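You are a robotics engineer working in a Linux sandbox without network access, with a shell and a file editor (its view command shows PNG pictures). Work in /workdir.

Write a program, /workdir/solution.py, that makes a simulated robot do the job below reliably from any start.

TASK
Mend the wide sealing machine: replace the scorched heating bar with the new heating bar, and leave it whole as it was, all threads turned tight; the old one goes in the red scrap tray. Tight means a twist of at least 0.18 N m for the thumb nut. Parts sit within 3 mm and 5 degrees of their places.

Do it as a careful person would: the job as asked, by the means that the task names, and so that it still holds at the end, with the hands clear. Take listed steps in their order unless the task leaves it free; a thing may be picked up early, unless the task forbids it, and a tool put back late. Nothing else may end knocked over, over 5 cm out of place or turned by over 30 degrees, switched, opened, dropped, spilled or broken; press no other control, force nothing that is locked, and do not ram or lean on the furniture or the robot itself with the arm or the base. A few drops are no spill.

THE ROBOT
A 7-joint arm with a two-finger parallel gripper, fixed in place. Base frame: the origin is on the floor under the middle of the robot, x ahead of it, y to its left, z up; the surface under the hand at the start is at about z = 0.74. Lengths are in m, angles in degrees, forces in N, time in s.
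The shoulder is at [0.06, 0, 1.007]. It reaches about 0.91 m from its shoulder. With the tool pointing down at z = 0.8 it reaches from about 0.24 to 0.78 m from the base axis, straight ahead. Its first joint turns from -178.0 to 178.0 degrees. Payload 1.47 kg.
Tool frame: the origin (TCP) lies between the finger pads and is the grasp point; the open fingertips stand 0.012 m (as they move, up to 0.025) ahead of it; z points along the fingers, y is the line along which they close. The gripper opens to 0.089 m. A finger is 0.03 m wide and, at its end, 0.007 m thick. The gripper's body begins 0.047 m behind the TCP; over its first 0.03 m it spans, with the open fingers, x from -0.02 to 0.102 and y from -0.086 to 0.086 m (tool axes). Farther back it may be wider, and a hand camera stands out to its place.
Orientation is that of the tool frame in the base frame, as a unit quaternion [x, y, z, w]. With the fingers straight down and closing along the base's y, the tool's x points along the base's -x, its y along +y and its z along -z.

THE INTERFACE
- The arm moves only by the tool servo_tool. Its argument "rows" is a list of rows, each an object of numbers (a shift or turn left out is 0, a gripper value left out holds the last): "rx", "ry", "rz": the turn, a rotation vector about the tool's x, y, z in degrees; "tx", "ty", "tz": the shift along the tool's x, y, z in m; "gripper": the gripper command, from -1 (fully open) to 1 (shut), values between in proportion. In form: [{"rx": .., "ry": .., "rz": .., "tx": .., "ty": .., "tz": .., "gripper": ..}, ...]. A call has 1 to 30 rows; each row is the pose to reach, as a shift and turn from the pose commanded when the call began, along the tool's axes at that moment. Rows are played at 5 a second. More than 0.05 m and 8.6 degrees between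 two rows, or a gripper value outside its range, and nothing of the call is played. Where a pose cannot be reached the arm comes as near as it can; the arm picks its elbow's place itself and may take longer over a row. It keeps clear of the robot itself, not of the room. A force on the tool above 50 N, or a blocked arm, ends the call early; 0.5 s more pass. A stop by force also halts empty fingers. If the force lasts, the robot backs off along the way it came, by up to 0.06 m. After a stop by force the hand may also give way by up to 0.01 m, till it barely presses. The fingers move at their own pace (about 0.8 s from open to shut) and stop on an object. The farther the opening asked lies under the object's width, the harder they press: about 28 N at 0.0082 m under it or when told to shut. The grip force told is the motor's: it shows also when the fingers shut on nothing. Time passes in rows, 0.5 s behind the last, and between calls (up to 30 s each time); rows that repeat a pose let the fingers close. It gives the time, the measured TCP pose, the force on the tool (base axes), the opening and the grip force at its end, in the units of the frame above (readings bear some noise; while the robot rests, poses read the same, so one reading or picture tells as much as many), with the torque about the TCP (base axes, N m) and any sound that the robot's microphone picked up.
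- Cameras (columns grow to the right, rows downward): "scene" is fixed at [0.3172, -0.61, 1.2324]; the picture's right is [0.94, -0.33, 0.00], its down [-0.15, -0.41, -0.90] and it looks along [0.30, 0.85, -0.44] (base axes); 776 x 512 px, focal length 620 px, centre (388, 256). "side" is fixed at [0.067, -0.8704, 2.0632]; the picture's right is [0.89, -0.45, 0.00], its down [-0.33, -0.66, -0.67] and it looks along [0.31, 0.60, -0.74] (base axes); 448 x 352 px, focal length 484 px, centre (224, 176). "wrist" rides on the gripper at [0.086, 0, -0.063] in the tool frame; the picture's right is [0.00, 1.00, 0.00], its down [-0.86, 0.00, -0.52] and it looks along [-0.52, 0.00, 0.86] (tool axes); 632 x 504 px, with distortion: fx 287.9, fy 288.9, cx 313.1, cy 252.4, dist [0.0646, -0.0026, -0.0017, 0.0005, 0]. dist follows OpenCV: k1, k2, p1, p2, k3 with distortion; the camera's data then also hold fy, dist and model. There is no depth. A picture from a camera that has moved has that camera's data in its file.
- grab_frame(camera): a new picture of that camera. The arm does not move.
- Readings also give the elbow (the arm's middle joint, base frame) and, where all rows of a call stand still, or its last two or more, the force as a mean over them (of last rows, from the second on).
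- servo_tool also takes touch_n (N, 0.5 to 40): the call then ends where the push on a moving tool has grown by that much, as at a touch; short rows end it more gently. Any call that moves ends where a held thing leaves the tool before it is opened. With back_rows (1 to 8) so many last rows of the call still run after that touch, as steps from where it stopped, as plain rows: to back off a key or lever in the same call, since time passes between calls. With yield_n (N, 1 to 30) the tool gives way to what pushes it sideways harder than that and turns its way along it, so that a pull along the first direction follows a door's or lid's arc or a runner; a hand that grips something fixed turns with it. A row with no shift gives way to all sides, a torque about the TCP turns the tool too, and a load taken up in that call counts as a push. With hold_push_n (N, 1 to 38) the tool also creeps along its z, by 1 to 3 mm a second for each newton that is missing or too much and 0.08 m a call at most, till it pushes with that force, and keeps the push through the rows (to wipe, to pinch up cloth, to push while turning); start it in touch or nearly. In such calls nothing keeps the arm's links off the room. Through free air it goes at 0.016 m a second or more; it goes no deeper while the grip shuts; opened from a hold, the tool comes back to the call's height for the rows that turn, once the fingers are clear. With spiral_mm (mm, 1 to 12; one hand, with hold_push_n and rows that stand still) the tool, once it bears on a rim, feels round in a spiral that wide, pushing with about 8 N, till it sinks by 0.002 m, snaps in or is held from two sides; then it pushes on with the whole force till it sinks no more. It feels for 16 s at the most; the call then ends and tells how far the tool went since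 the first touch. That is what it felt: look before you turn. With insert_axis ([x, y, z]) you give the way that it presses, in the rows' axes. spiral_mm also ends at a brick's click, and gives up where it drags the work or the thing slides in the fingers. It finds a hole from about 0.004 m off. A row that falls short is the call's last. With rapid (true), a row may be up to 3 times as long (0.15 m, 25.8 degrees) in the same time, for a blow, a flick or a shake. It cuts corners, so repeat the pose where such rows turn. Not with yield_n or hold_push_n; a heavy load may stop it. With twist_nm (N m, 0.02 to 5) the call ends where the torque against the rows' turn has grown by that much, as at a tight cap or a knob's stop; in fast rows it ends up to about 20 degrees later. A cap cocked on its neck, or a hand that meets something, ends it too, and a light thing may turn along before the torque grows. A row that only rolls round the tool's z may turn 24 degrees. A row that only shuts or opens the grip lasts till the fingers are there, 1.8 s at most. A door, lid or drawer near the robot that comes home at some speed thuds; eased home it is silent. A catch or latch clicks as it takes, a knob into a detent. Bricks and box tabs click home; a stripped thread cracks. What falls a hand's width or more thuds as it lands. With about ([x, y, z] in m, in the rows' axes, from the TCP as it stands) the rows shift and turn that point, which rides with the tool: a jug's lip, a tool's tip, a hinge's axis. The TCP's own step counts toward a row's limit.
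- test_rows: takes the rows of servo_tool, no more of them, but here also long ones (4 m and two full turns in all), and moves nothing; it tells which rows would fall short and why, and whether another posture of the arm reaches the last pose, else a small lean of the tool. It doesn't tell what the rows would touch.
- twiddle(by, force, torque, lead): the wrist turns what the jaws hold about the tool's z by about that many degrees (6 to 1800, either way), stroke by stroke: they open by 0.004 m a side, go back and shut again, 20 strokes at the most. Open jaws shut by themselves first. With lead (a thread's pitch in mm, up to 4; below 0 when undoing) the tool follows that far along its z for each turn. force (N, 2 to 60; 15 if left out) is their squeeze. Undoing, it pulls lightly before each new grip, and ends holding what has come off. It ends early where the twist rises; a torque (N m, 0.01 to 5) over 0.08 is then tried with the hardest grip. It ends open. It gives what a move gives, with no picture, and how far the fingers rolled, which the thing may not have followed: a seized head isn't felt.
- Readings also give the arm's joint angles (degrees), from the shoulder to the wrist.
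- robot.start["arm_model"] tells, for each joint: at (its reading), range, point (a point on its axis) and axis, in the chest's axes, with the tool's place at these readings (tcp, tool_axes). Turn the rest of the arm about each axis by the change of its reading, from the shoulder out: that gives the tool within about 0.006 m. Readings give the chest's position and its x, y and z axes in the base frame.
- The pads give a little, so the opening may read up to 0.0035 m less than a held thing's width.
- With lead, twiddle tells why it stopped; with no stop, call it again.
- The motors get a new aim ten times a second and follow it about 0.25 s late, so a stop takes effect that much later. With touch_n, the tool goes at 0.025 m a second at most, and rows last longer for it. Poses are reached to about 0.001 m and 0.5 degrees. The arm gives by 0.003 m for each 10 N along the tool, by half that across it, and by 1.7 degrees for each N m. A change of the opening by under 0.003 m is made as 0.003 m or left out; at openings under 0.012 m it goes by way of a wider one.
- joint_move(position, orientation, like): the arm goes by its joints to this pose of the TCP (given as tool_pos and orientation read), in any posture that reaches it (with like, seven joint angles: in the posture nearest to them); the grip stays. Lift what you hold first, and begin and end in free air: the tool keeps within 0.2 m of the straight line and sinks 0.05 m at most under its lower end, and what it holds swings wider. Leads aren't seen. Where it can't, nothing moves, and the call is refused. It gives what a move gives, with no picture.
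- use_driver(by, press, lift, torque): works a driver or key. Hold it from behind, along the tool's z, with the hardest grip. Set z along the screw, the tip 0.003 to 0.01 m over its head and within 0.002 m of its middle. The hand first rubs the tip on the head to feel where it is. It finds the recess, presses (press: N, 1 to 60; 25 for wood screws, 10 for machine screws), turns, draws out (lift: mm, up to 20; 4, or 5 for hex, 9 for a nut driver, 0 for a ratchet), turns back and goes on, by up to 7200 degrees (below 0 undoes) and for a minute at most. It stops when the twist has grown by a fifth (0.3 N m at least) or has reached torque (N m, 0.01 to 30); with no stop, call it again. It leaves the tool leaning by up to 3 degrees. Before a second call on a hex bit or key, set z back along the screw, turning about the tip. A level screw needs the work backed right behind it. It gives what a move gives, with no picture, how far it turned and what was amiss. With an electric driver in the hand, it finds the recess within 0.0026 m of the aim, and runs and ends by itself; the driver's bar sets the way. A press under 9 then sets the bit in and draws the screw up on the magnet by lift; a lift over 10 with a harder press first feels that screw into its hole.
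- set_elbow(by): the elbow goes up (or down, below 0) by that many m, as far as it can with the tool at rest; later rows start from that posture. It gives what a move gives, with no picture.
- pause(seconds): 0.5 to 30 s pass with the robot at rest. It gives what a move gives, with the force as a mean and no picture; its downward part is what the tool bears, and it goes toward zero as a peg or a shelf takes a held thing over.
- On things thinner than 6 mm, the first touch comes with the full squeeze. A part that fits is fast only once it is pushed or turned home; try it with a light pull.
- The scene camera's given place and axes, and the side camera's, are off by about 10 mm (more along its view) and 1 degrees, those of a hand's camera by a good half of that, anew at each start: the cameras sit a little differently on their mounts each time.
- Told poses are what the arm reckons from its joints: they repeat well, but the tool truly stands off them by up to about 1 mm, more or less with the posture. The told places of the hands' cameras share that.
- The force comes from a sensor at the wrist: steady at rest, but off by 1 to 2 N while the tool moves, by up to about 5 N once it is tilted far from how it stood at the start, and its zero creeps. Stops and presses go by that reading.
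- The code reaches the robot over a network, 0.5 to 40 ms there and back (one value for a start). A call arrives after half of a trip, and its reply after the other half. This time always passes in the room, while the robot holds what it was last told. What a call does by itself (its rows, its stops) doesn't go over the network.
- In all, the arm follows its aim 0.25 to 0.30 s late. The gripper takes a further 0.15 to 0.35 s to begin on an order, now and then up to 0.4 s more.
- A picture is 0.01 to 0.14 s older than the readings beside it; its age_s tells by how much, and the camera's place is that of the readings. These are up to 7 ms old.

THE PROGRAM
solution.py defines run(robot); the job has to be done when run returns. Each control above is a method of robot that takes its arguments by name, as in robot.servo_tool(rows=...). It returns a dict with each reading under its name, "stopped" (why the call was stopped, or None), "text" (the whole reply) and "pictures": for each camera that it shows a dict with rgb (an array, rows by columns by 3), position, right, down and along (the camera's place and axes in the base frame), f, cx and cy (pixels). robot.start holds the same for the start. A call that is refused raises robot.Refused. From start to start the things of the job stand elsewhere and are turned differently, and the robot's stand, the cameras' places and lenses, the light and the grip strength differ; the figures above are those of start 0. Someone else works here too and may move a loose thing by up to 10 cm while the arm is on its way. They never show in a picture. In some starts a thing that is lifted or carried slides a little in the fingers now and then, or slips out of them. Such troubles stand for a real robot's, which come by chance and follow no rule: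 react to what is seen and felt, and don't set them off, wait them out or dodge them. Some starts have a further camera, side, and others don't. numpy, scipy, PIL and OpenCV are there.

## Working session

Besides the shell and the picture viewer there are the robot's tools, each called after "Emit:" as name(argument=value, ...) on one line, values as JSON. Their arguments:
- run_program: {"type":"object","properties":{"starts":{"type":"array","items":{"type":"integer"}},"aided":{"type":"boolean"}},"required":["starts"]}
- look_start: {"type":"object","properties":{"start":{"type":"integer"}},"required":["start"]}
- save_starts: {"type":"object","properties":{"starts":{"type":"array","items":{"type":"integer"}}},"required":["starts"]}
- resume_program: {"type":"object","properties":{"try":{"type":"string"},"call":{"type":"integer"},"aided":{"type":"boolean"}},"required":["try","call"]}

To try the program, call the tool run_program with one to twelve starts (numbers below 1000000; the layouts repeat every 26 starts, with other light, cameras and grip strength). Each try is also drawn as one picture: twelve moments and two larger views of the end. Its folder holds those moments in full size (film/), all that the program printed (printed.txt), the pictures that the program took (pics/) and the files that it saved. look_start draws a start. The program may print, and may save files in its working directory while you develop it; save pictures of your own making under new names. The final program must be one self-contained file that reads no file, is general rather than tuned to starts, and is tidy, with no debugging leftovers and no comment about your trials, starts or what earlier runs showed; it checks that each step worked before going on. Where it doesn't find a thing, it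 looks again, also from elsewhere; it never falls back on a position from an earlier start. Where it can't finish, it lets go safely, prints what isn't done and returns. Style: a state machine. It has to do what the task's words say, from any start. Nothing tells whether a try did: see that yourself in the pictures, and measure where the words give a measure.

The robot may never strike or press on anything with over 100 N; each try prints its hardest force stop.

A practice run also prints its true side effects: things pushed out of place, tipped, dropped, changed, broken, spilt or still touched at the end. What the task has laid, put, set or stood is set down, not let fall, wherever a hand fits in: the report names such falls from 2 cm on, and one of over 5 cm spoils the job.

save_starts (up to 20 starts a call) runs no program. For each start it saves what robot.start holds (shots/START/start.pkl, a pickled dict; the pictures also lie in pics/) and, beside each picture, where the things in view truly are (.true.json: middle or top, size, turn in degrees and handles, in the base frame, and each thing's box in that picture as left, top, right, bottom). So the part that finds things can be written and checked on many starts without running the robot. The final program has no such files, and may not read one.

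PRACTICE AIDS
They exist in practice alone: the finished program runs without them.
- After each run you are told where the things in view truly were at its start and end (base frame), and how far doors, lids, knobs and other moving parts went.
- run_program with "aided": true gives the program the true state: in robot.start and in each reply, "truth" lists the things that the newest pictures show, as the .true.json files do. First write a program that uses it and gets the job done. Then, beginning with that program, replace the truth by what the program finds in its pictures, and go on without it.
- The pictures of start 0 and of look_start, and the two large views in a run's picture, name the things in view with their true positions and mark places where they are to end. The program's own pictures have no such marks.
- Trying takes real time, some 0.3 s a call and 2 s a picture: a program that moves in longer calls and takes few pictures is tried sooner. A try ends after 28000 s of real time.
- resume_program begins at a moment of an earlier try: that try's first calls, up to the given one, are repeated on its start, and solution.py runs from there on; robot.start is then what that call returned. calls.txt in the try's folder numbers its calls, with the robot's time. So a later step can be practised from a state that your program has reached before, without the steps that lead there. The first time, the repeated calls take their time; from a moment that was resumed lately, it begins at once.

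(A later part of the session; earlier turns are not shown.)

```bash
cd /workdir; ls; wc -l src/*; cat mk.sh; cat src/a_base.py
```

```text
__pycache__
cal0.py
col.py
d1.py
d2.py
dump.py
e1.py
e2.py
e3.py
e4.py
e5.py
e6.py
explib.py
fb.py
lg.py
lib.py
mk.sh
mont.py
mv.py
pics
rs.py
runs
sh.py
shots
snug.py
solution.py
src
src_v1
src_v2
start0
t1.py
t2.py
t3.py
t4.py
t5.py
t6.py
t7.py
t8.py
tr.py
v
vis0.py
  268 src/a_base.py
  439 src/b_vision.py
  724 src/c_job.py
   68 src/z_dev.py
 1499 total
#!/bin/bash
cd /workdir; cat src/a_base.py src/b_vision.py src/c_job.py > lib.py; cat lib.py src/z_dev.py "$@" > solution.py; python3 -m py_compile solution.py
"""Replace the scorched heating bar of the wide sealing machine.

A state machine: find the machine, calibrate the hand camera on its thumb nuts, undo and park the nuts,
lay the old bar in the scrap tray, set the new bar on the studs, run the nuts down tight, inspect.
A thing that has been moved or has slipped is looked for and taken again; a fallen nut is stood upright.
Lengths are in m, angles in degrees, forces in N, all in the base frame unless said otherwise.
"""
from dataclasses import dataclass, field, replace
from itertools import product

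import cv2
import numpy as np
from scipy.ndimage import gaussian_filter1d
from scipy.optimize import least_squares
from scipy.spatial.transform import Rotation

UP = np.array([0.0, 0.0, 1.0])
TABLE_GUESS = 0.74

# The parts.
BAR_LENGTH, BAR_WIDTH, BAR_HEIGHT = 0.260, 0.024, 0.012
HOLE_OFFSET, HOLE_RADIUS, SLEEVE_OFFSET = 0.118, 0.00385, 0.100
SLEEVE_THICKNESS, BEVEL = 0.0003, 0.00015
NUT_RADIUS, NUT_HEIGHT, BORE_RADIUS = 0.0135, 0.020, 0.0032
COLLAR_RADIUS, COLLAR_HEIGHT, PITCH, THREAD = 0.008, 0.006, 0.001, 0.006
TRAY_LENGTH, TRAY_WIDTH, TRAY_RIM, TRAY_FLOOR = 0.300, 0.100, 0.028, 0.004

# The machine: heights over the table, and its outline from the middle of the heating bar.
DECK, SEAT, STUD_TIP, NUT_TOP, PRESS_TOP = 0.050, 0.055, 0.079, 0.087, 0.190
FRONT, PRESS_FRONT, REAR, HALF_WIDTH = -0.030, 0.090, 0.120, 0.145

# The robot.
SHOULDER = np.array([0.06, 0.0, 1.007])
ARM_LENGTH, WRIST_STEP, HAND_LENGTH, NEAREST, WRIST_LIMIT = 0.638, 0.076, 0.247, 0.22, 172.0
FULL_OPENING, FINGERTIP, FINGER_WIDTH = 0.089, 0.025, 0.030
CAMERA = np.array([0.0862, 0.0, -0.063])
HAND_CORNERS = np.array([[0.11, 0.0, -0.06]] + [[x, y, -0.06] for x in (-0.04, 0.04) for y in (-0.08, 0.08)])

# The way of working.
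NUT_GRIP = 0.0095            # TCP over the top of a held nut
BAR_GRIP = 0.0155            # TCP over the top of a held bar
BAR_OFFSET = 0.035           # grip this far from the bar's middle: one hole is then under the camera
NUT_PINCH = np.array([0.002, 0.0, 0.0225])    # the middle of a nut that is being turned over, in the tool's axes
PARKING = -0.11              # loose nuts stand this far behind the bar's place
NUT_OPENING, BAR_OPENING = 0.037, 0.033
CARRY = STUD_TIP + 0.012     # the underside of a carried thing over the table
TIGHT, TIGHT_ENOUGH = 0.32, 0.24    # N m: the twist aimed at, and the least taken if the pads slip sooner


class Failed(Exception):
    """A step can't be finished."""


def unit(vector):
    return vector / np.linalg.norm(vector)


def level(angle):
    """The level unit vector with this heading."""
    return np.array([np.cos(np.radians(angle)), np.sin(np.radians(angle)), 0.0])


def heading(vector):
    return np.degrees(np.arctan2(vector[1], vector[0]))


def wrap(angle):
    return (angle + 180.0) % 360.0 - 180.0


def gap(a, b):
    """The level distance between two points."""
    return float(np.linalg.norm((np.asarray(a) - b)[:2]))


def turn_matrix(vector):
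    return Rotation.from_rotvec(vector, degrees=True).as_matrix()


def turn_vector(matrix):
    return Rotation.from_matrix(matrix).as_rotvec(degrees=True)


def wrist_angle(position, yaw):
    """Roughly the last joint's angle with the fingers down at this place and yaw."""
    return 180.0 + heading(position - SHOULDER) - yaw


def wrist_yaws(position, yaw, margin=0.0):
    """The unwrapped values of a yaw that the last joint allows at this place."""
    return [y for y in yaw % 360.0 + np.array([-360.0, 0.0, 360.0]) if abs(wrist_angle(position, y)) < WRIST_LIMIT - margin]


def within_reach(position):
    """The nearest place at the same height that the arm reaches with the fingers down."""
    reach = WRIST_STEP + np.sqrt(ARM_LENGTH ** 2 - (position[2] + HAND_LENGTH - SHOULDER[2]) ** 2)
    outward = level(heading(position - SHOULDER))
    distance = gap(position, SHOULDER)
    return position + outward * (np.clip(distance, NEAREST, reach) - distance)


# ---------------------------------------------------------------------------------------------- the arm

@dataclass(frozen=True)
class Pose:
    """A tool pose: fingers down, leant (a rotation vector), then turned by yaw (unwrapped; at 0 the camera is towards the robot)."""
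    position: np.ndarray
    yaw: float
    lean: np.ndarray = field(default_factory=lambda: np.zeros(3))

    @classmethod
    def from_axes(cls, position, axes, near_yaw):
        normal = np.cross(-UP, axes[:, 2])
        sine = np.linalg.norm(normal)
        lean = normal / max(sine, 1e-12) * np.degrees(np.arctan2(sine, -axes[2, 2]))
        yaw = heading(-(turn_matrix(-lean) @ axes)[:, 0])
        return cls(np.array(position, float), near_yaw + wrap(yaw - near_yaw), turn_matrix(-UP * yaw) @ lean)

    @classmethod
    def tipped(cls, position, yaw, tip):
        """A pose leant about the fingers' closing line; a tip above 0 raises the camera."""
        return cls(position, yaw, np.array([0.0, tip, 0.0]))

    @property
    def axes(self):
        return turn_matrix(UP * self.yaw) @ turn_matrix(self.lean) @ np.diag([-1.0, 1.0, -1.0])

    @property
    def overreach(self):
        """How far the pose lies beyond the arm's reach; below 0 if within it."""
        fingers = self.axes[:, 2]
        wrist = self.position - HAND_LENGTH * fingers - SHOULDER
        return np.linalg.norm(wrist - WRIST_STEP * unit(wrist - (wrist @ fingers) * fingers)) - ARM_LENGTH

    def reachable(self):
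        """The pose, with the fingers leant outwards as far as it takes to reach it."""
        pose = self
        for _ in range(12):
            if pose.overreach > 0:
                pose = pose.turned(2.0 * level(heading(self.position - SHOULDER) - 90), self.position)
        return pose

    def shifted(self, shift):
        return replace(self, position=self.position + shift)

    def at_height(self, z):
        return self.shifted(UP * (z - self.position[2]))

    def turned(self, rotation, about):
        """The pose after a turn (rotation vector) about a point."""
        matrix = turn_matrix(rotation)
        return Pose.from_axes(about + matrix @ (self.position - about), matrix @ self.axes, self.yaw + rotation[2])

    def towards(self, other, share):
        return Pose(self.position + share * (other.position - self.position),
                    self.yaw + share * (other.yaw - self.yaw), self.lean + share * (other.lean - self.lean))


class Arm:
    """Moves in base-frame poses, and keeps track of the pose that the robot was last told."""

    def __init__(self, robot):
        self.robot = robot
        self.reply = robot.start
        self.offset, self.pictures = np.zeros(3), 0
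        self.aim = self.pose
        self.holding = False

    def picture(self):
        """A picture of the hand camera. Its told place also trims the constant offset of the tool's readings."""
        picture = self.robot.grab_frame(camera="wrist")["pictures"]["wrist"]
        self.pictures += 1
        change = (picture["position"] - self.pose.axes @ CAMERA - self.pose.position) / self.pictures
        self.offset = self.offset + change
        self.aim = self.aim.shifted(change)
        return picture

    @property
    def pose(self):
        position = self.reply["tool_pos"] + self.offset
        near_yaw = wrist_angle(position, self.reply["joint angles"][6])
        return Pose.from_axes(position, Rotation.from_quat(self.reply["orientation"]).as_matrix(), near_yaw)

    @property
    def twist(self):
        """The torque on the tool about the vertical; above 0 while it tightens a nut."""
        return self.reply["ft_torque"][2]

    @property
    def opening(self):
        return self.reply["grip_width"]

    def play(self, steps, **options):
        """Plays (pose, opening or None) steps as the rows of one call; returns why it stopped, or None."""
        axes = self.aim.axes
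        rows = []
        for pose, opening in steps:
            values = np.r_[axes.T @ (pose.position - self.aim.position), turn_vector(axes.T @ pose.axes)]
            rows.append(dict(zip(("tx", "ty", "tz", "rx", "ry", "rz"), np.round(values, 6).tolist())))
            if opening is not None:
                rows[-1]["gripper"] = float(np.clip(1.0 - 2.0 * opening / FULL_OPENING, -1.0, 1.0))
        self.reply = self.robot.servo_tool(rows=rows, **options)
        stopped = self.reply["stopped"]
        self.aim = steps[-1][0]
        if stopped or "hold_push_n" in options or np.linalg.norm(self.aim.position - self.pose.position) > 0.015:
            self.aim = self.pose
        if self.holding and (self.opening < 0.008 or "left the tool" in (stopped or "")):
            self.holding = False
            raise Failed("the held thing has left the fingers")
        return stopped

    def glide(self, goal, step=0.04, opening=None, rest=1, **options):
        """A straight move, in as many calls as it takes; returns why it stopped, or None."""
        start = self.aim
        turn = abs(goal.yaw - start.yaw) + np.linalg.norm(goal.lean - start.lean)
        count = int(max(1, np.ceil(np.linalg.norm(goal.position - start.position) / step), np.ceil(turn / 8.0)))
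        steps = [(start.towards(goal, (i + 1) / count), opening) for i in range(count)] + [(goal, opening)] * rest
        for first in range(0, len(steps), 30):
            stopped = self.play(steps[first:first + 30], **options)
            if stopped:
                return stopped
        return None

    def go(self, goal, step=0.04, opening=None):
        """A move through free air that has to arrive."""
        for _ in range(2):
            stopped = self.glide(goal, step, opening)
            if np.linalg.norm(self.pose.position - goal.position) < 0.004 and abs(self.pose.yaw - goal.yaw) < 3:
                self.aim = self.aim.towards(self.pose, 0.3)
                return
            if stopped and "force" in stopped:
                break
        raise Failed(f"the arm didn't get to {np.round(goal.position, 3)} ({stopped})")

    def travel(self, goal, height, step=0.04, opening=None):
        """Up to a height, across, and down to the goal."""
        height = max(height, goal.position[2])
        if self.aim.position[2] < height - 0.003:
            self.go(replace(self.aim, position=within_reach(self.aim.at_height(height).position)), step)
        self.go(replace(goal, position=within_reach(goal.at_height(height).position)), step, opening)
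        if height > goal.position[2] + 0.001:
            self.go(goal, step)

    def feel_to(self, goal, force, slack=0.0015):
        """A slow move that ends at a touch; tells whether the goal was reached."""
        for _ in range(3):
            before = self.pose.position
            stopped = self.glide(goal, step=0.004, touch_n=force)
            if not stopped or np.linalg.norm(self.pose.position - goal.position) < slack:
                return True
            if np.linalg.norm(self.pose.position - before) < 0.001:
                break
        return False

    def grips(self, width):
        return abs(self.opening - width) < 0.0035

    def take(self, width):
        """Shuts the fingers on a loose thing of this width."""
        self.play([(self.aim, 0.0), (self.aim, None)])
        if not self.grips(width):
            raise Failed("the fingers missed what they were to take")
        self.holding = True

    def release(self, opening):
        self.holding = False
        self.play([(self.aim, opening), (self.aim, None)])
```

```bash
cd /workdir; cat src/b_vision.py
```

```text
# ---------------------------------------------------------------------------------------------- pictures

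class View:
    """A picture with its camera; mount is the camera's shift and turn from its told place, in its own axes."""

    def __init__(self, picture, mount, table_colour=None):
        self.rgb = np.asarray(picture["rgb"], np.float32)
        self.focal = np.array([picture["f"], picture.get("fy", picture["f"])], float)
        self.centre = np.array([picture["cx"], picture["cy"]], float)
        self.distortion = np.array(picture.get("dist", np.zeros(5)), float)
        self.told_position = np.array(picture["position"], float)
        self.told_axes = Rotation.from_matrix(np.c_[picture["right"], picture["down"], picture["along"]]).as_matrix()
        self.table_colour = self.commonest_green() if table_colour is None else table_colour
        self.remount(mount)

    def remount(self, mount):
        self.position = self.told_position + self.told_axes @ mount[:3]
        self.axes = self.told_axes @ turn_matrix(mount[3:])
        return self

    def commonest_green(self):
        pixels = cv2.resize(self.rgb, None, fx=0.125, fy=0.125, interpolation=cv2.INTER_AREA).reshape(-1, 3) + 1.0
        bright = pixels[pixels[:, 1] > 0.65 * np.percentile(pixels[:, 1], 90)]
        greenness = np.log(bright[:, 1] ** 2 / bright[:, 0] / bright[:, 2])
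        return np.median(bright[greenness > np.percentile(greenness, 85) - 0.06], axis=0)

    def project(self, points):
        local = (points - self.position) @ self.axes
        x, y = np.moveaxis(local[..., :2] / np.maximum(local[..., 2:], 1e-3), -1, 0)
        k1, k2, p1, p2, k3 = self.distortion
        r2 = np.minimum(x * x + y * y, 3.0)
        gain = 1 + r2 * (k1 + r2 * (k2 + r2 * k3))
        bent = np.stack([x * gain + 2 * p1 * x * y + p2 * (r2 + 2 * x * x),
                         y * gain + p1 * (r2 + 2 * y * y) + 2 * p2 * x * y], axis=-1)
        return bent * self.focal + self.centre

    def covers(self, pixels, margin=0):
        return ((pixels >= margin) & (pixels <= np.array(self.rgb.shape[1::-1]) - 1 - margin)).all(axis=-1)

    def clear_of_fingers(self, point):
        _, down, along = (point - self.position) @ self.axes
        return down < 0.12 * along

    def sample(self, points):
        """The colours at a grid of points, and which of them are in the picture."""
        pixels = self.project(points).astype(np.float32)
        return cv2.remap(self.rgb, pixels, None, cv2.INTER_LINEAR), self.covers(pixels)


class Patch:
    """A view redrawn to scale on a plane, with its colours told against the table's."""

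    def __init__(self, view, centre, half, grain, axes=np.eye(3), blur=0.001):
        columns, rows = (np.arange(-round(h / grain), round(h / grain) + 1) * grain for h in np.broadcast_to(half, 2))
        self.grain = grain
        self.points = centre + columns[None, :, None] * axes[:, 0] + rows[:, None, None] * axes[:, 1]
        self.rgb, self.seen = view.sample(self.points)
        logs = np.log((cv2.GaussianBlur(self.rgb, (0, 0), blur / grain) + 1.0) / view.table_colour)
        self.light = logs[..., 1]
        self.red = logs[..., 0] - logs[..., 1]
        self.blue = logs[..., 2] - logs[..., 1]

    def shows(self, material):
        light, red, blue = self.light, self.red, self.blue
        tests = {
            "table": lambda: (light > -0.6) & (abs(red) < 0.075) & (abs(blue + 0.02) < 0.08),
            "nut": lambda: (light < -0.42) & (light > -1.7) & (abs(red - 0.08) < 0.1) & (blue > -0.03),
            "brass": lambda: (red > 0.12) & (red < 0.5) & (blue < -0.5),
            "gold": lambda: (light > -0.6) & (red > 0.18) & (red < 0.48) & (blue < -0.16),
            "scorched": lambda: (light < -0.45) & (red > 0.15) & (red < 0.6),
            "silver": lambda: (light > -0.5) & (abs(red - 0.12) < 0.07) & (abs(blue - 0.08) < 0.09),
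            "cream": lambda: (light > -0.35) & (abs(red - 0.15) < 0.06) & (abs(blue - 0.02) < 0.06),
            "red": lambda: (red > 0.62) & (light > -1.6),
        }
        return (tests[material]() & self.seen).astype(np.float32)

    def ring_mean(self, image, inner, outer):
        """The mean of an image over a ring round each point."""
        span = np.arange(-int(outer / self.grain), int(outer / self.grain) + 1) * self.grain
        radius = np.hypot(*np.meshgrid(span, span))
        kernel = ((radius >= inner) & (radius <= outer)).astype(np.float32)
        return cv2.filter2D(image.astype(np.float32), -1, kernel / kernel.sum(), borderType=cv2.BORDER_CONSTANT)

    def peaks(self, score, least, apart, most):
        """The points of the highest scores, best first."""
        score, found = score.copy(), []
        while len(found) < most and score.max() > least:
            found.append(self.points[np.unravel_index(score.argmax(), score.shape)])
            score[np.linalg.norm(self.points - found[-1], axis=-1) < apart] = -np.inf
        return found


def hole_shade(rgb):
    """Brightness in which a hole is dark, also where a brass stud shows in it."""
    return np.maximum(rgb[..., 2] - 1.5 * np.maximum(rgb[..., 0] - 1.45 * rgb[..., 2], 0.0), 0.0)


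def find_hole(view, near, search, radius, face, axes=np.eye(3)):
    """The middle of a hole in a face of the given material, looked for in the plane through a point."""
    patch = Patch(view, near, search + 3 * radius, 0.0004, axes, blur=0.0006)
    shade = hole_shade(patch.rgb)
    rim = patch.ring_mean(shade, 1.4 * radius, 2.6 * radius)
    depth = 1.0 - patch.ring_mean(shade, 0.0, 0.9 * radius) / (rim + 1.0)
    score = depth * (patch.ring_mean(patch.shows(face), 1.6 * radius, 2.6 * radius) > 0.7)
    score[(np.linalg.norm(patch.points - near, axis=-1) > search) | (patch.ring_mean(patch.seen, 0, 1.3 * radius) < 0.999)] = 0
    found = patch.peaks(score, 0.25, radius, 1)
    if not found:
        return None
    centre = found[0]
    for _ in range(3):
        patch = Patch(view, centre, 2 * radius, 0.0002, axes)
        shade, distance = hole_shade(patch.rgb), np.linalg.norm(patch.points - centre, axis=-1)
        bright = np.median(shade[patch.seen & (distance > 1.4 * radius) & (distance < 2 * radius)])
        dark = np.percentile(shade[distance < 0.8 * radius], 75)
        weight = np.clip(((bright - shade) / max(bright - dark, 1.0) - 0.3) / 0.4, 0, 1) * (distance < 1.5 * radius) * patch.seen
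        if not 0.55 < np.sqrt(weight.sum() / np.pi) * patch.grain / radius < 1.35:
            return None
        centre = np.tensordot(weight, patch.points, 2) / weight.sum()
    return centre


def dark_knobs(view, centre, half):
    """Places in a level plane where something of a nut's size and colours stands alone."""
    patch = Patch(view, centre, half, 0.0015, blur=0.0015)
    dark = patch.shows("nut") + patch.shows("brass")
    score = patch.ring_mean(dark, 0.0, 0.011) - 1.5 * patch.ring_mean(dark, 0.024, 0.032)
    return patch.peaks(score, 0.45, 0.025, 12)


@dataclass(frozen=True)
class Nut:
    """A loose nut: its middle, its axis from the brass collar to the top, and the height of what it lies on."""
    centre: np.ndarray
    axis: np.ndarray
    support: float

    @property
    def upright(self):
        return self.axis[2] > 0.5

    @property
    def on_side(self):
        return abs(self.axis[2]) < 0.5

    def stencils(self, eye, grain):
        """The shapes of its knob and of its collar, seen from a point, on the level plane through its middle."""
        first = unit(np.cross(self.axis, [0.6, 0.0, 0.8]))
        circle = np.array([x * first + y * np.cross(self.axis, first) for x, y, _ in map(level, range(0, 360, 15))])
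        joint, half = COLLAR_HEIGHT - NUT_HEIGHT / 2, round(0.03 / grain)
        parts = [(1, NUT_RADIUS, NUT_HEIGHT / 2), (2, COLLAR_RADIUS, -NUT_HEIGHT / 2)]
        image = np.zeros((2 * half + 1, 2 * half + 1), np.uint8)
        for label, radius, end in parts if (eye - self.centre) @ self.axis < joint else parts[::-1]:
            rays = np.vstack([self.centre + (radius - grain / 2) * circle + h * self.axis for h in (joint, end)]) - eye
            flat = (eye + rays * (self.centre[2] - eye[2]) / rays[:, 2:] - self.centre)[:, :2] / grain + half
            cv2.fillConvexPoly(image, cv2.convexHull(np.round(16 * flat).astype(np.int32)), label, shift=4)
        return (image == 1).astype(np.float32), (image == 2).astype(np.float32)


def fit_nut(view, near, support, search):
    """The nut lying at this height, near the line of sight to a point, that fits the picture best, and its score."""
    best, best_score = None, 0.0
    for rise, axes in ((NUT_HEIGHT / 2, [UP, -UP]), (NUT_RADIUS, map(level, range(0, 360, 10)))):
        centre = view.position + (near - view.position) * (support + rise - view.position[2]) / (near[2] - view.position[2])
        patch = Patch(view, centre, search + 0.028, 0.0005, blur=0.0006)
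        dark, brass = patch.shows("nut"), 2.0 * patch.shows("brass")
        on_ground = patch.ring_mean(sum(map(patch.shows, ("table", "cream", "red"))), 0.019, 0.027) > 0.3
        close = on_ground & (np.linalg.norm(patch.points - centre, axis=-1) < search)
        for axis in axes:
            knob, collar = Nut(centre, axis, support).stencils(view.position, patch.grain)
            window = cv2.dilate(knob + collar, cv2.getStructuringElement(cv2.MORPH_ELLIPSE, (27, 27)))
            on_knob, on_collar = cv2.filter2D(dark, -1, knob), cv2.filter2D(brass, -1, collar)
            shown = cv2.filter2D(dark + ~patch.seen, -1, window) + cv2.filter2D(brass, -1, knob + collar)
            score = close * 2 * (on_knob + on_collar) / (knob.sum() + 2.0 * collar.sum() + shown)
            score *= (axis[2] > 0.5) | (on_collar > 0.5 * collar.sum())
            if score.max() > best_score:
                best, best_score = Nut(patch.points[np.unravel_index(score.argmax(), score.shape)], axis, support), score.max()
    return best, best_score


@dataclass(frozen=True)
class Machine:
    """The machine, told by the tops of its two nuts; seen from its front, the first is the right one."""
    tops: np.ndarray

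    @property
    def table(self):
        return self.tops[:, 2].mean() - NUT_TOP

    @property
    def along(self):
        return level(heading(self.tops[1] - self.tops[0]))

    @property
    def back(self):
        return np.cross(self.along, UP)

    @property
    def yaw(self):
        return heading(self.back)

    def point(self, back, along, height):
        """A point from its distances behind and along the heating bar's middle and over the table."""
        return self.tops.mean(axis=0) + back * self.back + along * self.along + (height - NUT_TOP) * UP

    def local(self, point):
        offset = point - self.point(0, 0, 0)
        return np.array([offset @ self.back, offset @ self.along, offset[2]])

    def covers(self, point, margin=0.0):
        """Whether a point lies over the machine's body."""
        back, along, _ = self.local(point)
        return FRONT - margin < back < REAR + margin and abs(along) < HALF_WIDTH + margin

    def height_at(self, point):
        """The height over the table of what a loose nut would rest on there."""
        back, along, _ = self.local(point)
        if abs(back) < BAR_WIDTH / 2 and abs(along) < BAR_LENGTH / 2:
            return SEAT + BAR_HEIGHT + THREAD * (np.hypot(back, abs(along) - HOLE_OFFSET) < 0.008)
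        return DECK * self.covers(point)

    def stud(self, index, height):
        return np.r_[self.tops[index, :2], self.table + height]


def find_machine(view):
    """Two nuts with the scorched bar between them and the cream deck behind."""
    knobs = dark_knobs(view, np.r_[view.position[:2] + 0.3 * view.axes[:2, 2], TABLE_GUESS + NUT_TOP], 0.42)
    best, best_score = None, 0.35
    for first in knobs:
        for second in knobs:
            if abs(gap(first, second) - 2 * HOLE_OFFSET) > 0.025:
                continue
            machine = Machine(np.array([first, second]))
            axes = np.c_[machine.along, machine.back, UP]
            bar = Patch(view, machine.point(0, 0, SEAT + BAR_HEIGHT), (0.085, 0.008), 0.002, axes)
            deck = Patch(view, machine.point(0.055, 0, DECK), (0.11, 0.02), 0.002, axes)
            score = bar.shows("scorched").mean() * deck.shows("cream").mean()
            if score > best_score:
                best, best_score = machine, score
    return best


def adjust(sightings, mount, tops):
    """The camera's mount and the nuts' tops that best explain the (view, nut, pixel) sightings."""
    def misfit(values):
        points = values[6:].reshape(2, 3)
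        pixels = [view.remount(values[:6]).project(points[nut]) - pixel for view, nut, pixel in sightings]
        span = points[1] - points[0]
        return np.r_[np.concatenate(pixels) / 0.4, values[:3] / 0.006, values[3:6] / 0.7,
                     (np.linalg.norm(span) - 2 * HOLE_OFFSET) / 0.0005, span[2] / 0.0005,
                     (points[:, 2].mean() - TABLE_GUESS - NUT_TOP) / 0.01]

    values = np.r_[mount, tops.ravel()]
    for loss, softness in (("soft_l1", 1.0), ("cauchy", 2.5)):
        values = least_squares(misfit, values, loss=loss, f_scale=softness, x_scale=[0.001] * 3 + [0.1] * 3 + [0.001] * 6).x
    errors = np.linalg.norm(misfit(values)[:2 * len(sightings)].reshape(-1, 2), axis=1) * 0.4
    return values[:6], values[6:].reshape(2, 3), errors


@dataclass(frozen=True)
class Bar:
    """A bar, told by the middle of its top face and its axes: along, across, out of that face."""
    centre: np.ndarray
    axes: np.ndarray

    @classmethod
    def lying(cls, centre, direction, normal=UP):
        along = unit(direction)
        across = unit(np.cross(normal, along))
        return cls(centre, np.c_[along, across, np.cross(along, across)])

    def point(self, along, across=0.0, out=0.0):
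        return self.centre + self.axes @ np.array([along, across, out])

    def at_height(self, z):
        return Bar(np.r_[self.centre[:2], z], self.axes)

    def reversed(self):
        return Bar(self.centre, self.axes * [-1.0, -1.0, 1.0])

    def distance(self, other):
        """How far apart two bars lie, at the worse of their holes."""
        return max(np.linalg.norm(self.point(s) - other.point(s)) for s in (-HOLE_OFFSET, HOLE_OFFSET))


@dataclass(frozen=True)
class Grip:
    """A bar and the pose of the tool that holds it, at one moment."""
    bar: Bar
    pose: Pose

    def bar_at(self, pose):
        """The bar once the tool has gone to another pose."""
        matrix = pose.axes @ self.pose.axes.T
        return Bar(pose.position + matrix @ (self.bar.centre - self.pose.position), matrix @ self.bar.axes)

    def pose_for(self, target):
        """The tool's pose that puts the bar at a target."""
        matrix = target.axes @ self.bar.axes.T
        return Pose.from_axes(target.centre + matrix @ (self.pose.position - self.bar.centre), matrix @ self.pose.axes, self.pose.yaw)


def bar_score(patch, sleeve, angle):
    """How well a bar, turned by this angle in the patch, fits at each of its points."""
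    band, silver = patch.shows(sleeve), patch.shows("silver")
    span = np.arange(-round(0.135 / patch.grain), round(0.135 / patch.grain) + 1) * patch.grain
    x, y = np.meshgrid(span, span[abs(span) < 0.135 * abs(level(angle)[1]) + 0.03])
    dx, dy, _ = level(angle)
    along, across = abs(x * dx + y * dy), abs(y * dx - x * dy)
    middle = (along < SLEEVE_OFFSET) & (across < BAR_WIDTH / 2)
    ends = (along < BAR_LENGTH / 2) & (across < BAR_WIDTH / 2) & ~middle
    flanks = (along < SLEEVE_OFFSET) & (across < BAR_WIDTH) & ~middle
    weights = ((band, 1.0 * middle - flanks - ends), (silver, 1.0 * ends - middle))
    return sum(cv2.filter2D(image, -1, (weight / (middle | ends).sum()).astype(np.float32), borderType=cv2.BORDER_CONSTANT)
               for image, weight in weights)


def bar_outline():
    """Points on the edges of a bar's top face in its own axes, and the ways across these edges, from the plain side."""
    marks = []
    for side in (-1, 1):
        for along in np.arange(-0.126, 0.127, 0.004):
            proud = SLEEVE_THICKNESS * (abs(along) < SLEEVE_OFFSET)
            marks.append((along, side * (BAR_WIDTH / 2 + (proud or -BEVEL)), proud, 0, side))
        for across in (-0.009, -0.007, -0.005, 0.005, 0.007, 0.009):
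            marks.append((side * SLEEVE_OFFSET, across, SLEEVE_THICKNESS, -side, 0))
            marks.append((side * (BAR_LENGTH / 2 - BEVEL), across, 0, side, 0))
        for x, y, _ in map(level, range(0, 360, 20)):
            marks.append((side * HOLE_OFFSET + HOLE_RADIUS * x, HOLE_RADIUS * y, 0, -x, -y))
    marks = np.array(marks)
    return marks[:, :3], np.c_[marks[:, 3:], np.zeros(len(marks))]


def find_edges(view, points, ways, normal, search):
    """Near each point, the first clear edge met along its way: its pixel (NaN if none), and the way in the picture."""
    pixels = view.project(points)
    lengthwise = view.project(points + 0.001 * np.cross(normal, ways)) - pixels
    lengthwise /= np.linalg.norm(lengthwise, axis=1, keepdims=True)
    crosswise = lengthwise[:, ::-1] * [1, -1]
    scale = ((view.project(points + 0.001 * ways) - pixels) * crosswise).sum(axis=1, keepdims=True) / 0.001
    crosswise *= np.sign(scale)
    steps = np.arange(-24, 24.1, 0.25)
    lines = pixels[:, None] + steps[:, None] * crosswise[:, None]
    profiles = np.mean([cv2.remap(view.rgb, (lines + k * lengthwise[:, None]).astype(np.float32), None, cv2.INTER_LINEAR,
                                  borderMode=cv2.BORDER_REPLICATE) for k in range(-2, 3)], axis=0)
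    slope = 4 * np.linalg.norm(gaussian_filter1d(profiles, 3.0, axis=1, order=1), axis=2)
    crest = (slope > np.roll(slope, 1, axis=1)) & (slope >= np.roll(slope, -1, axis=1))
    slope *= abs(steps) <= np.maximum(abs(scale) * search, 1.5)
    crest &= slope > np.maximum(5.0, 0.3 * slope.max(axis=1, keepdims=True))
    found = pixels + steps[crest.argmax(axis=1), None] * crosswise
    found[~(crest.any(axis=1) & view.covers(pixels, 3))] = np.nan
    return found, crosswise


def match_colours(view, guess, sleeve, search):
    """The bar, in the plane of a guess and near it, whose sleeve and bare ends agree best with the picture."""
    patch = Patch(view, guess.centre, (BAR_LENGTH / 2 + search, BAR_WIDTH + search), 0.001, guess.axes)
    scores = {angle: bar_score(patch, sleeve, angle) for angle in np.arange(-6, 6.1, 1.5)}
    angle = max(scores, key=lambda a: scores[a].max())
    return Bar(patch.points[np.unravel_index(scores[angle].argmax(), patch.seen.shape)], guess.axes @ turn_matrix(UP * angle))


def match_outline(view, bar):
    """A bar's pose refined on the edges in the picture, and the share of its visible outline that then fits."""
    marks, ways = bar_outline()

    def pixels(trial):
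        return view.project(trial.centre + marks @ trial.axes.T)

    def moved(values):
        return Bar(bar.centre + values[:3], bar.axes @ turn_matrix([0.0, values[3], values[4]]))

    def misfit(values):
        misses = ((pixels(moved(values)) - found) * crosswise).sum(axis=1)
        return np.r_[np.nan_to_num(misses, nan=10.0), values[:3] / 0.02, values[3:] / 10.0]

    for search, softness in ((0.005, 1.5), (0.0035, 0.8), (0.002, 0.4), (0.001, 0.4)):
        found, crosswise = find_edges(view, bar.centre + marks @ bar.axes.T, ways @ bar.axes.T, bar.axes[:, 2], search)
        fit = least_squares(misfit, np.zeros(5), loss="cauchy", f_scale=softness, x_scale=[0.001] * 3 + [0.3] * 2, ftol=1e-6)
        bar = moved(fit.x)
    ranges = np.linalg.norm(bar.centre + marks @ bar.axes.T - view.position, axis=1)
    good = abs(fit.fun[:-5]) < np.maximum(0.8, 0.00045 * view.focal[0] / ranges)
    visible, long = view.covers(pixels(bar), 3), abs(ways[:, 0]) < 0.1
    return bar, min(good[long].sum() / max(visible[long].sum(), 70), good[~long].sum() / max(visible[~long].sum(), 10))


def fit_bar(view, guess, sleeve, search=0.02, pivot=None):
    """The pose of a bar near a guess, which may also have tipped about a pivot; or None."""
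    pivot = guess.centre if pivot is None else pivot
    best, best_share = None, 0.5
    for tip in (0, -4, 4, -9, 9, -15, 15, -22, 22):
        matrix = turn_matrix(guess.axes[:, 1] * tip)
        bar = Bar(pivot + matrix @ (guess.centre - pivot), matrix @ guess.axes)
        for _ in range(2):
            bar, share = match_outline(view, match_colours(view, bar, sleeve, search))
            if share > best_share:
                best, best_share = bar, share
            if share > 0.75:
                return bar
        if best_share > 0.6:
            break
    return best


def find_bars(view, centre, half, sleeve):
    """Bars with a sleeve of the given material that may lie near a level plane, the likeliest first."""
    patch = Patch(view, centre, half, 0.003, blur=0.002)
    angles = np.arange(0, 180, 3)
    scores = np.array([bar_score(patch, sleeve, angle) for angle in angles])
    middles = patch.peaks(scores.max(axis=0), 0.22, 0.05, 4)
    return [Bar.lying(middle, level(angles[scores[:, (patch.points == middle).all(axis=-1)].argmax()])) for middle in middles]


def find_tray(view, centre, half, least=0.3):
    """The middle of the red tray's rim and the direction of its length, if at least that share of it shows; or None."""
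    patch = Patch(view, centre, half, 0.003, blur=0.0015)
    red = cv2.morphologyEx(patch.shows("red"), cv2.MORPH_OPEN, np.ones((3, 3), np.uint8))
    table = patch.shows("table")
    x, y = np.meshgrid(*[np.arange(-58, 59) * patch.grain] * 2)

    def total(image, region):
        area = TRAY_LENGTH * TRAY_WIDTH / patch.grain ** 2
        return cv2.filter2D(image, -1, region.astype(np.float32) / area, borderType=cv2.BORDER_CONSTANT)

    def match(angle):
        dx, dy, _ = level(angle)
        beyond = np.maximum(abs(x * dx + y * dy) - TRAY_LENGTH / 2, abs(y * dx - x * dy) - TRAY_WIDTH / 2)
        inside, around = beyond < 0, (beyond > 0) & (beyond < 0.015)
        score = total(red - 2 * table, inside) + total(0.5 * table - red, around)
        place = np.unravel_index(score.argmax(), score.shape)
        return score[place], angle, place, inside, around

    coarse = max((match(angle) for angle in range(0, 180, 6)), key=lambda m: m[0])[1]
    _, angle, place, inside, around = max((match(coarse + d) for d in range(-4, 5)), key=lambda m: m[0])
    if total(red, inside)[place] < least or total(table, inside)[place] > 0.06 or total(red, around)[place] > 0.1:
        return None
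    return patch.points[place], level(angle)
```

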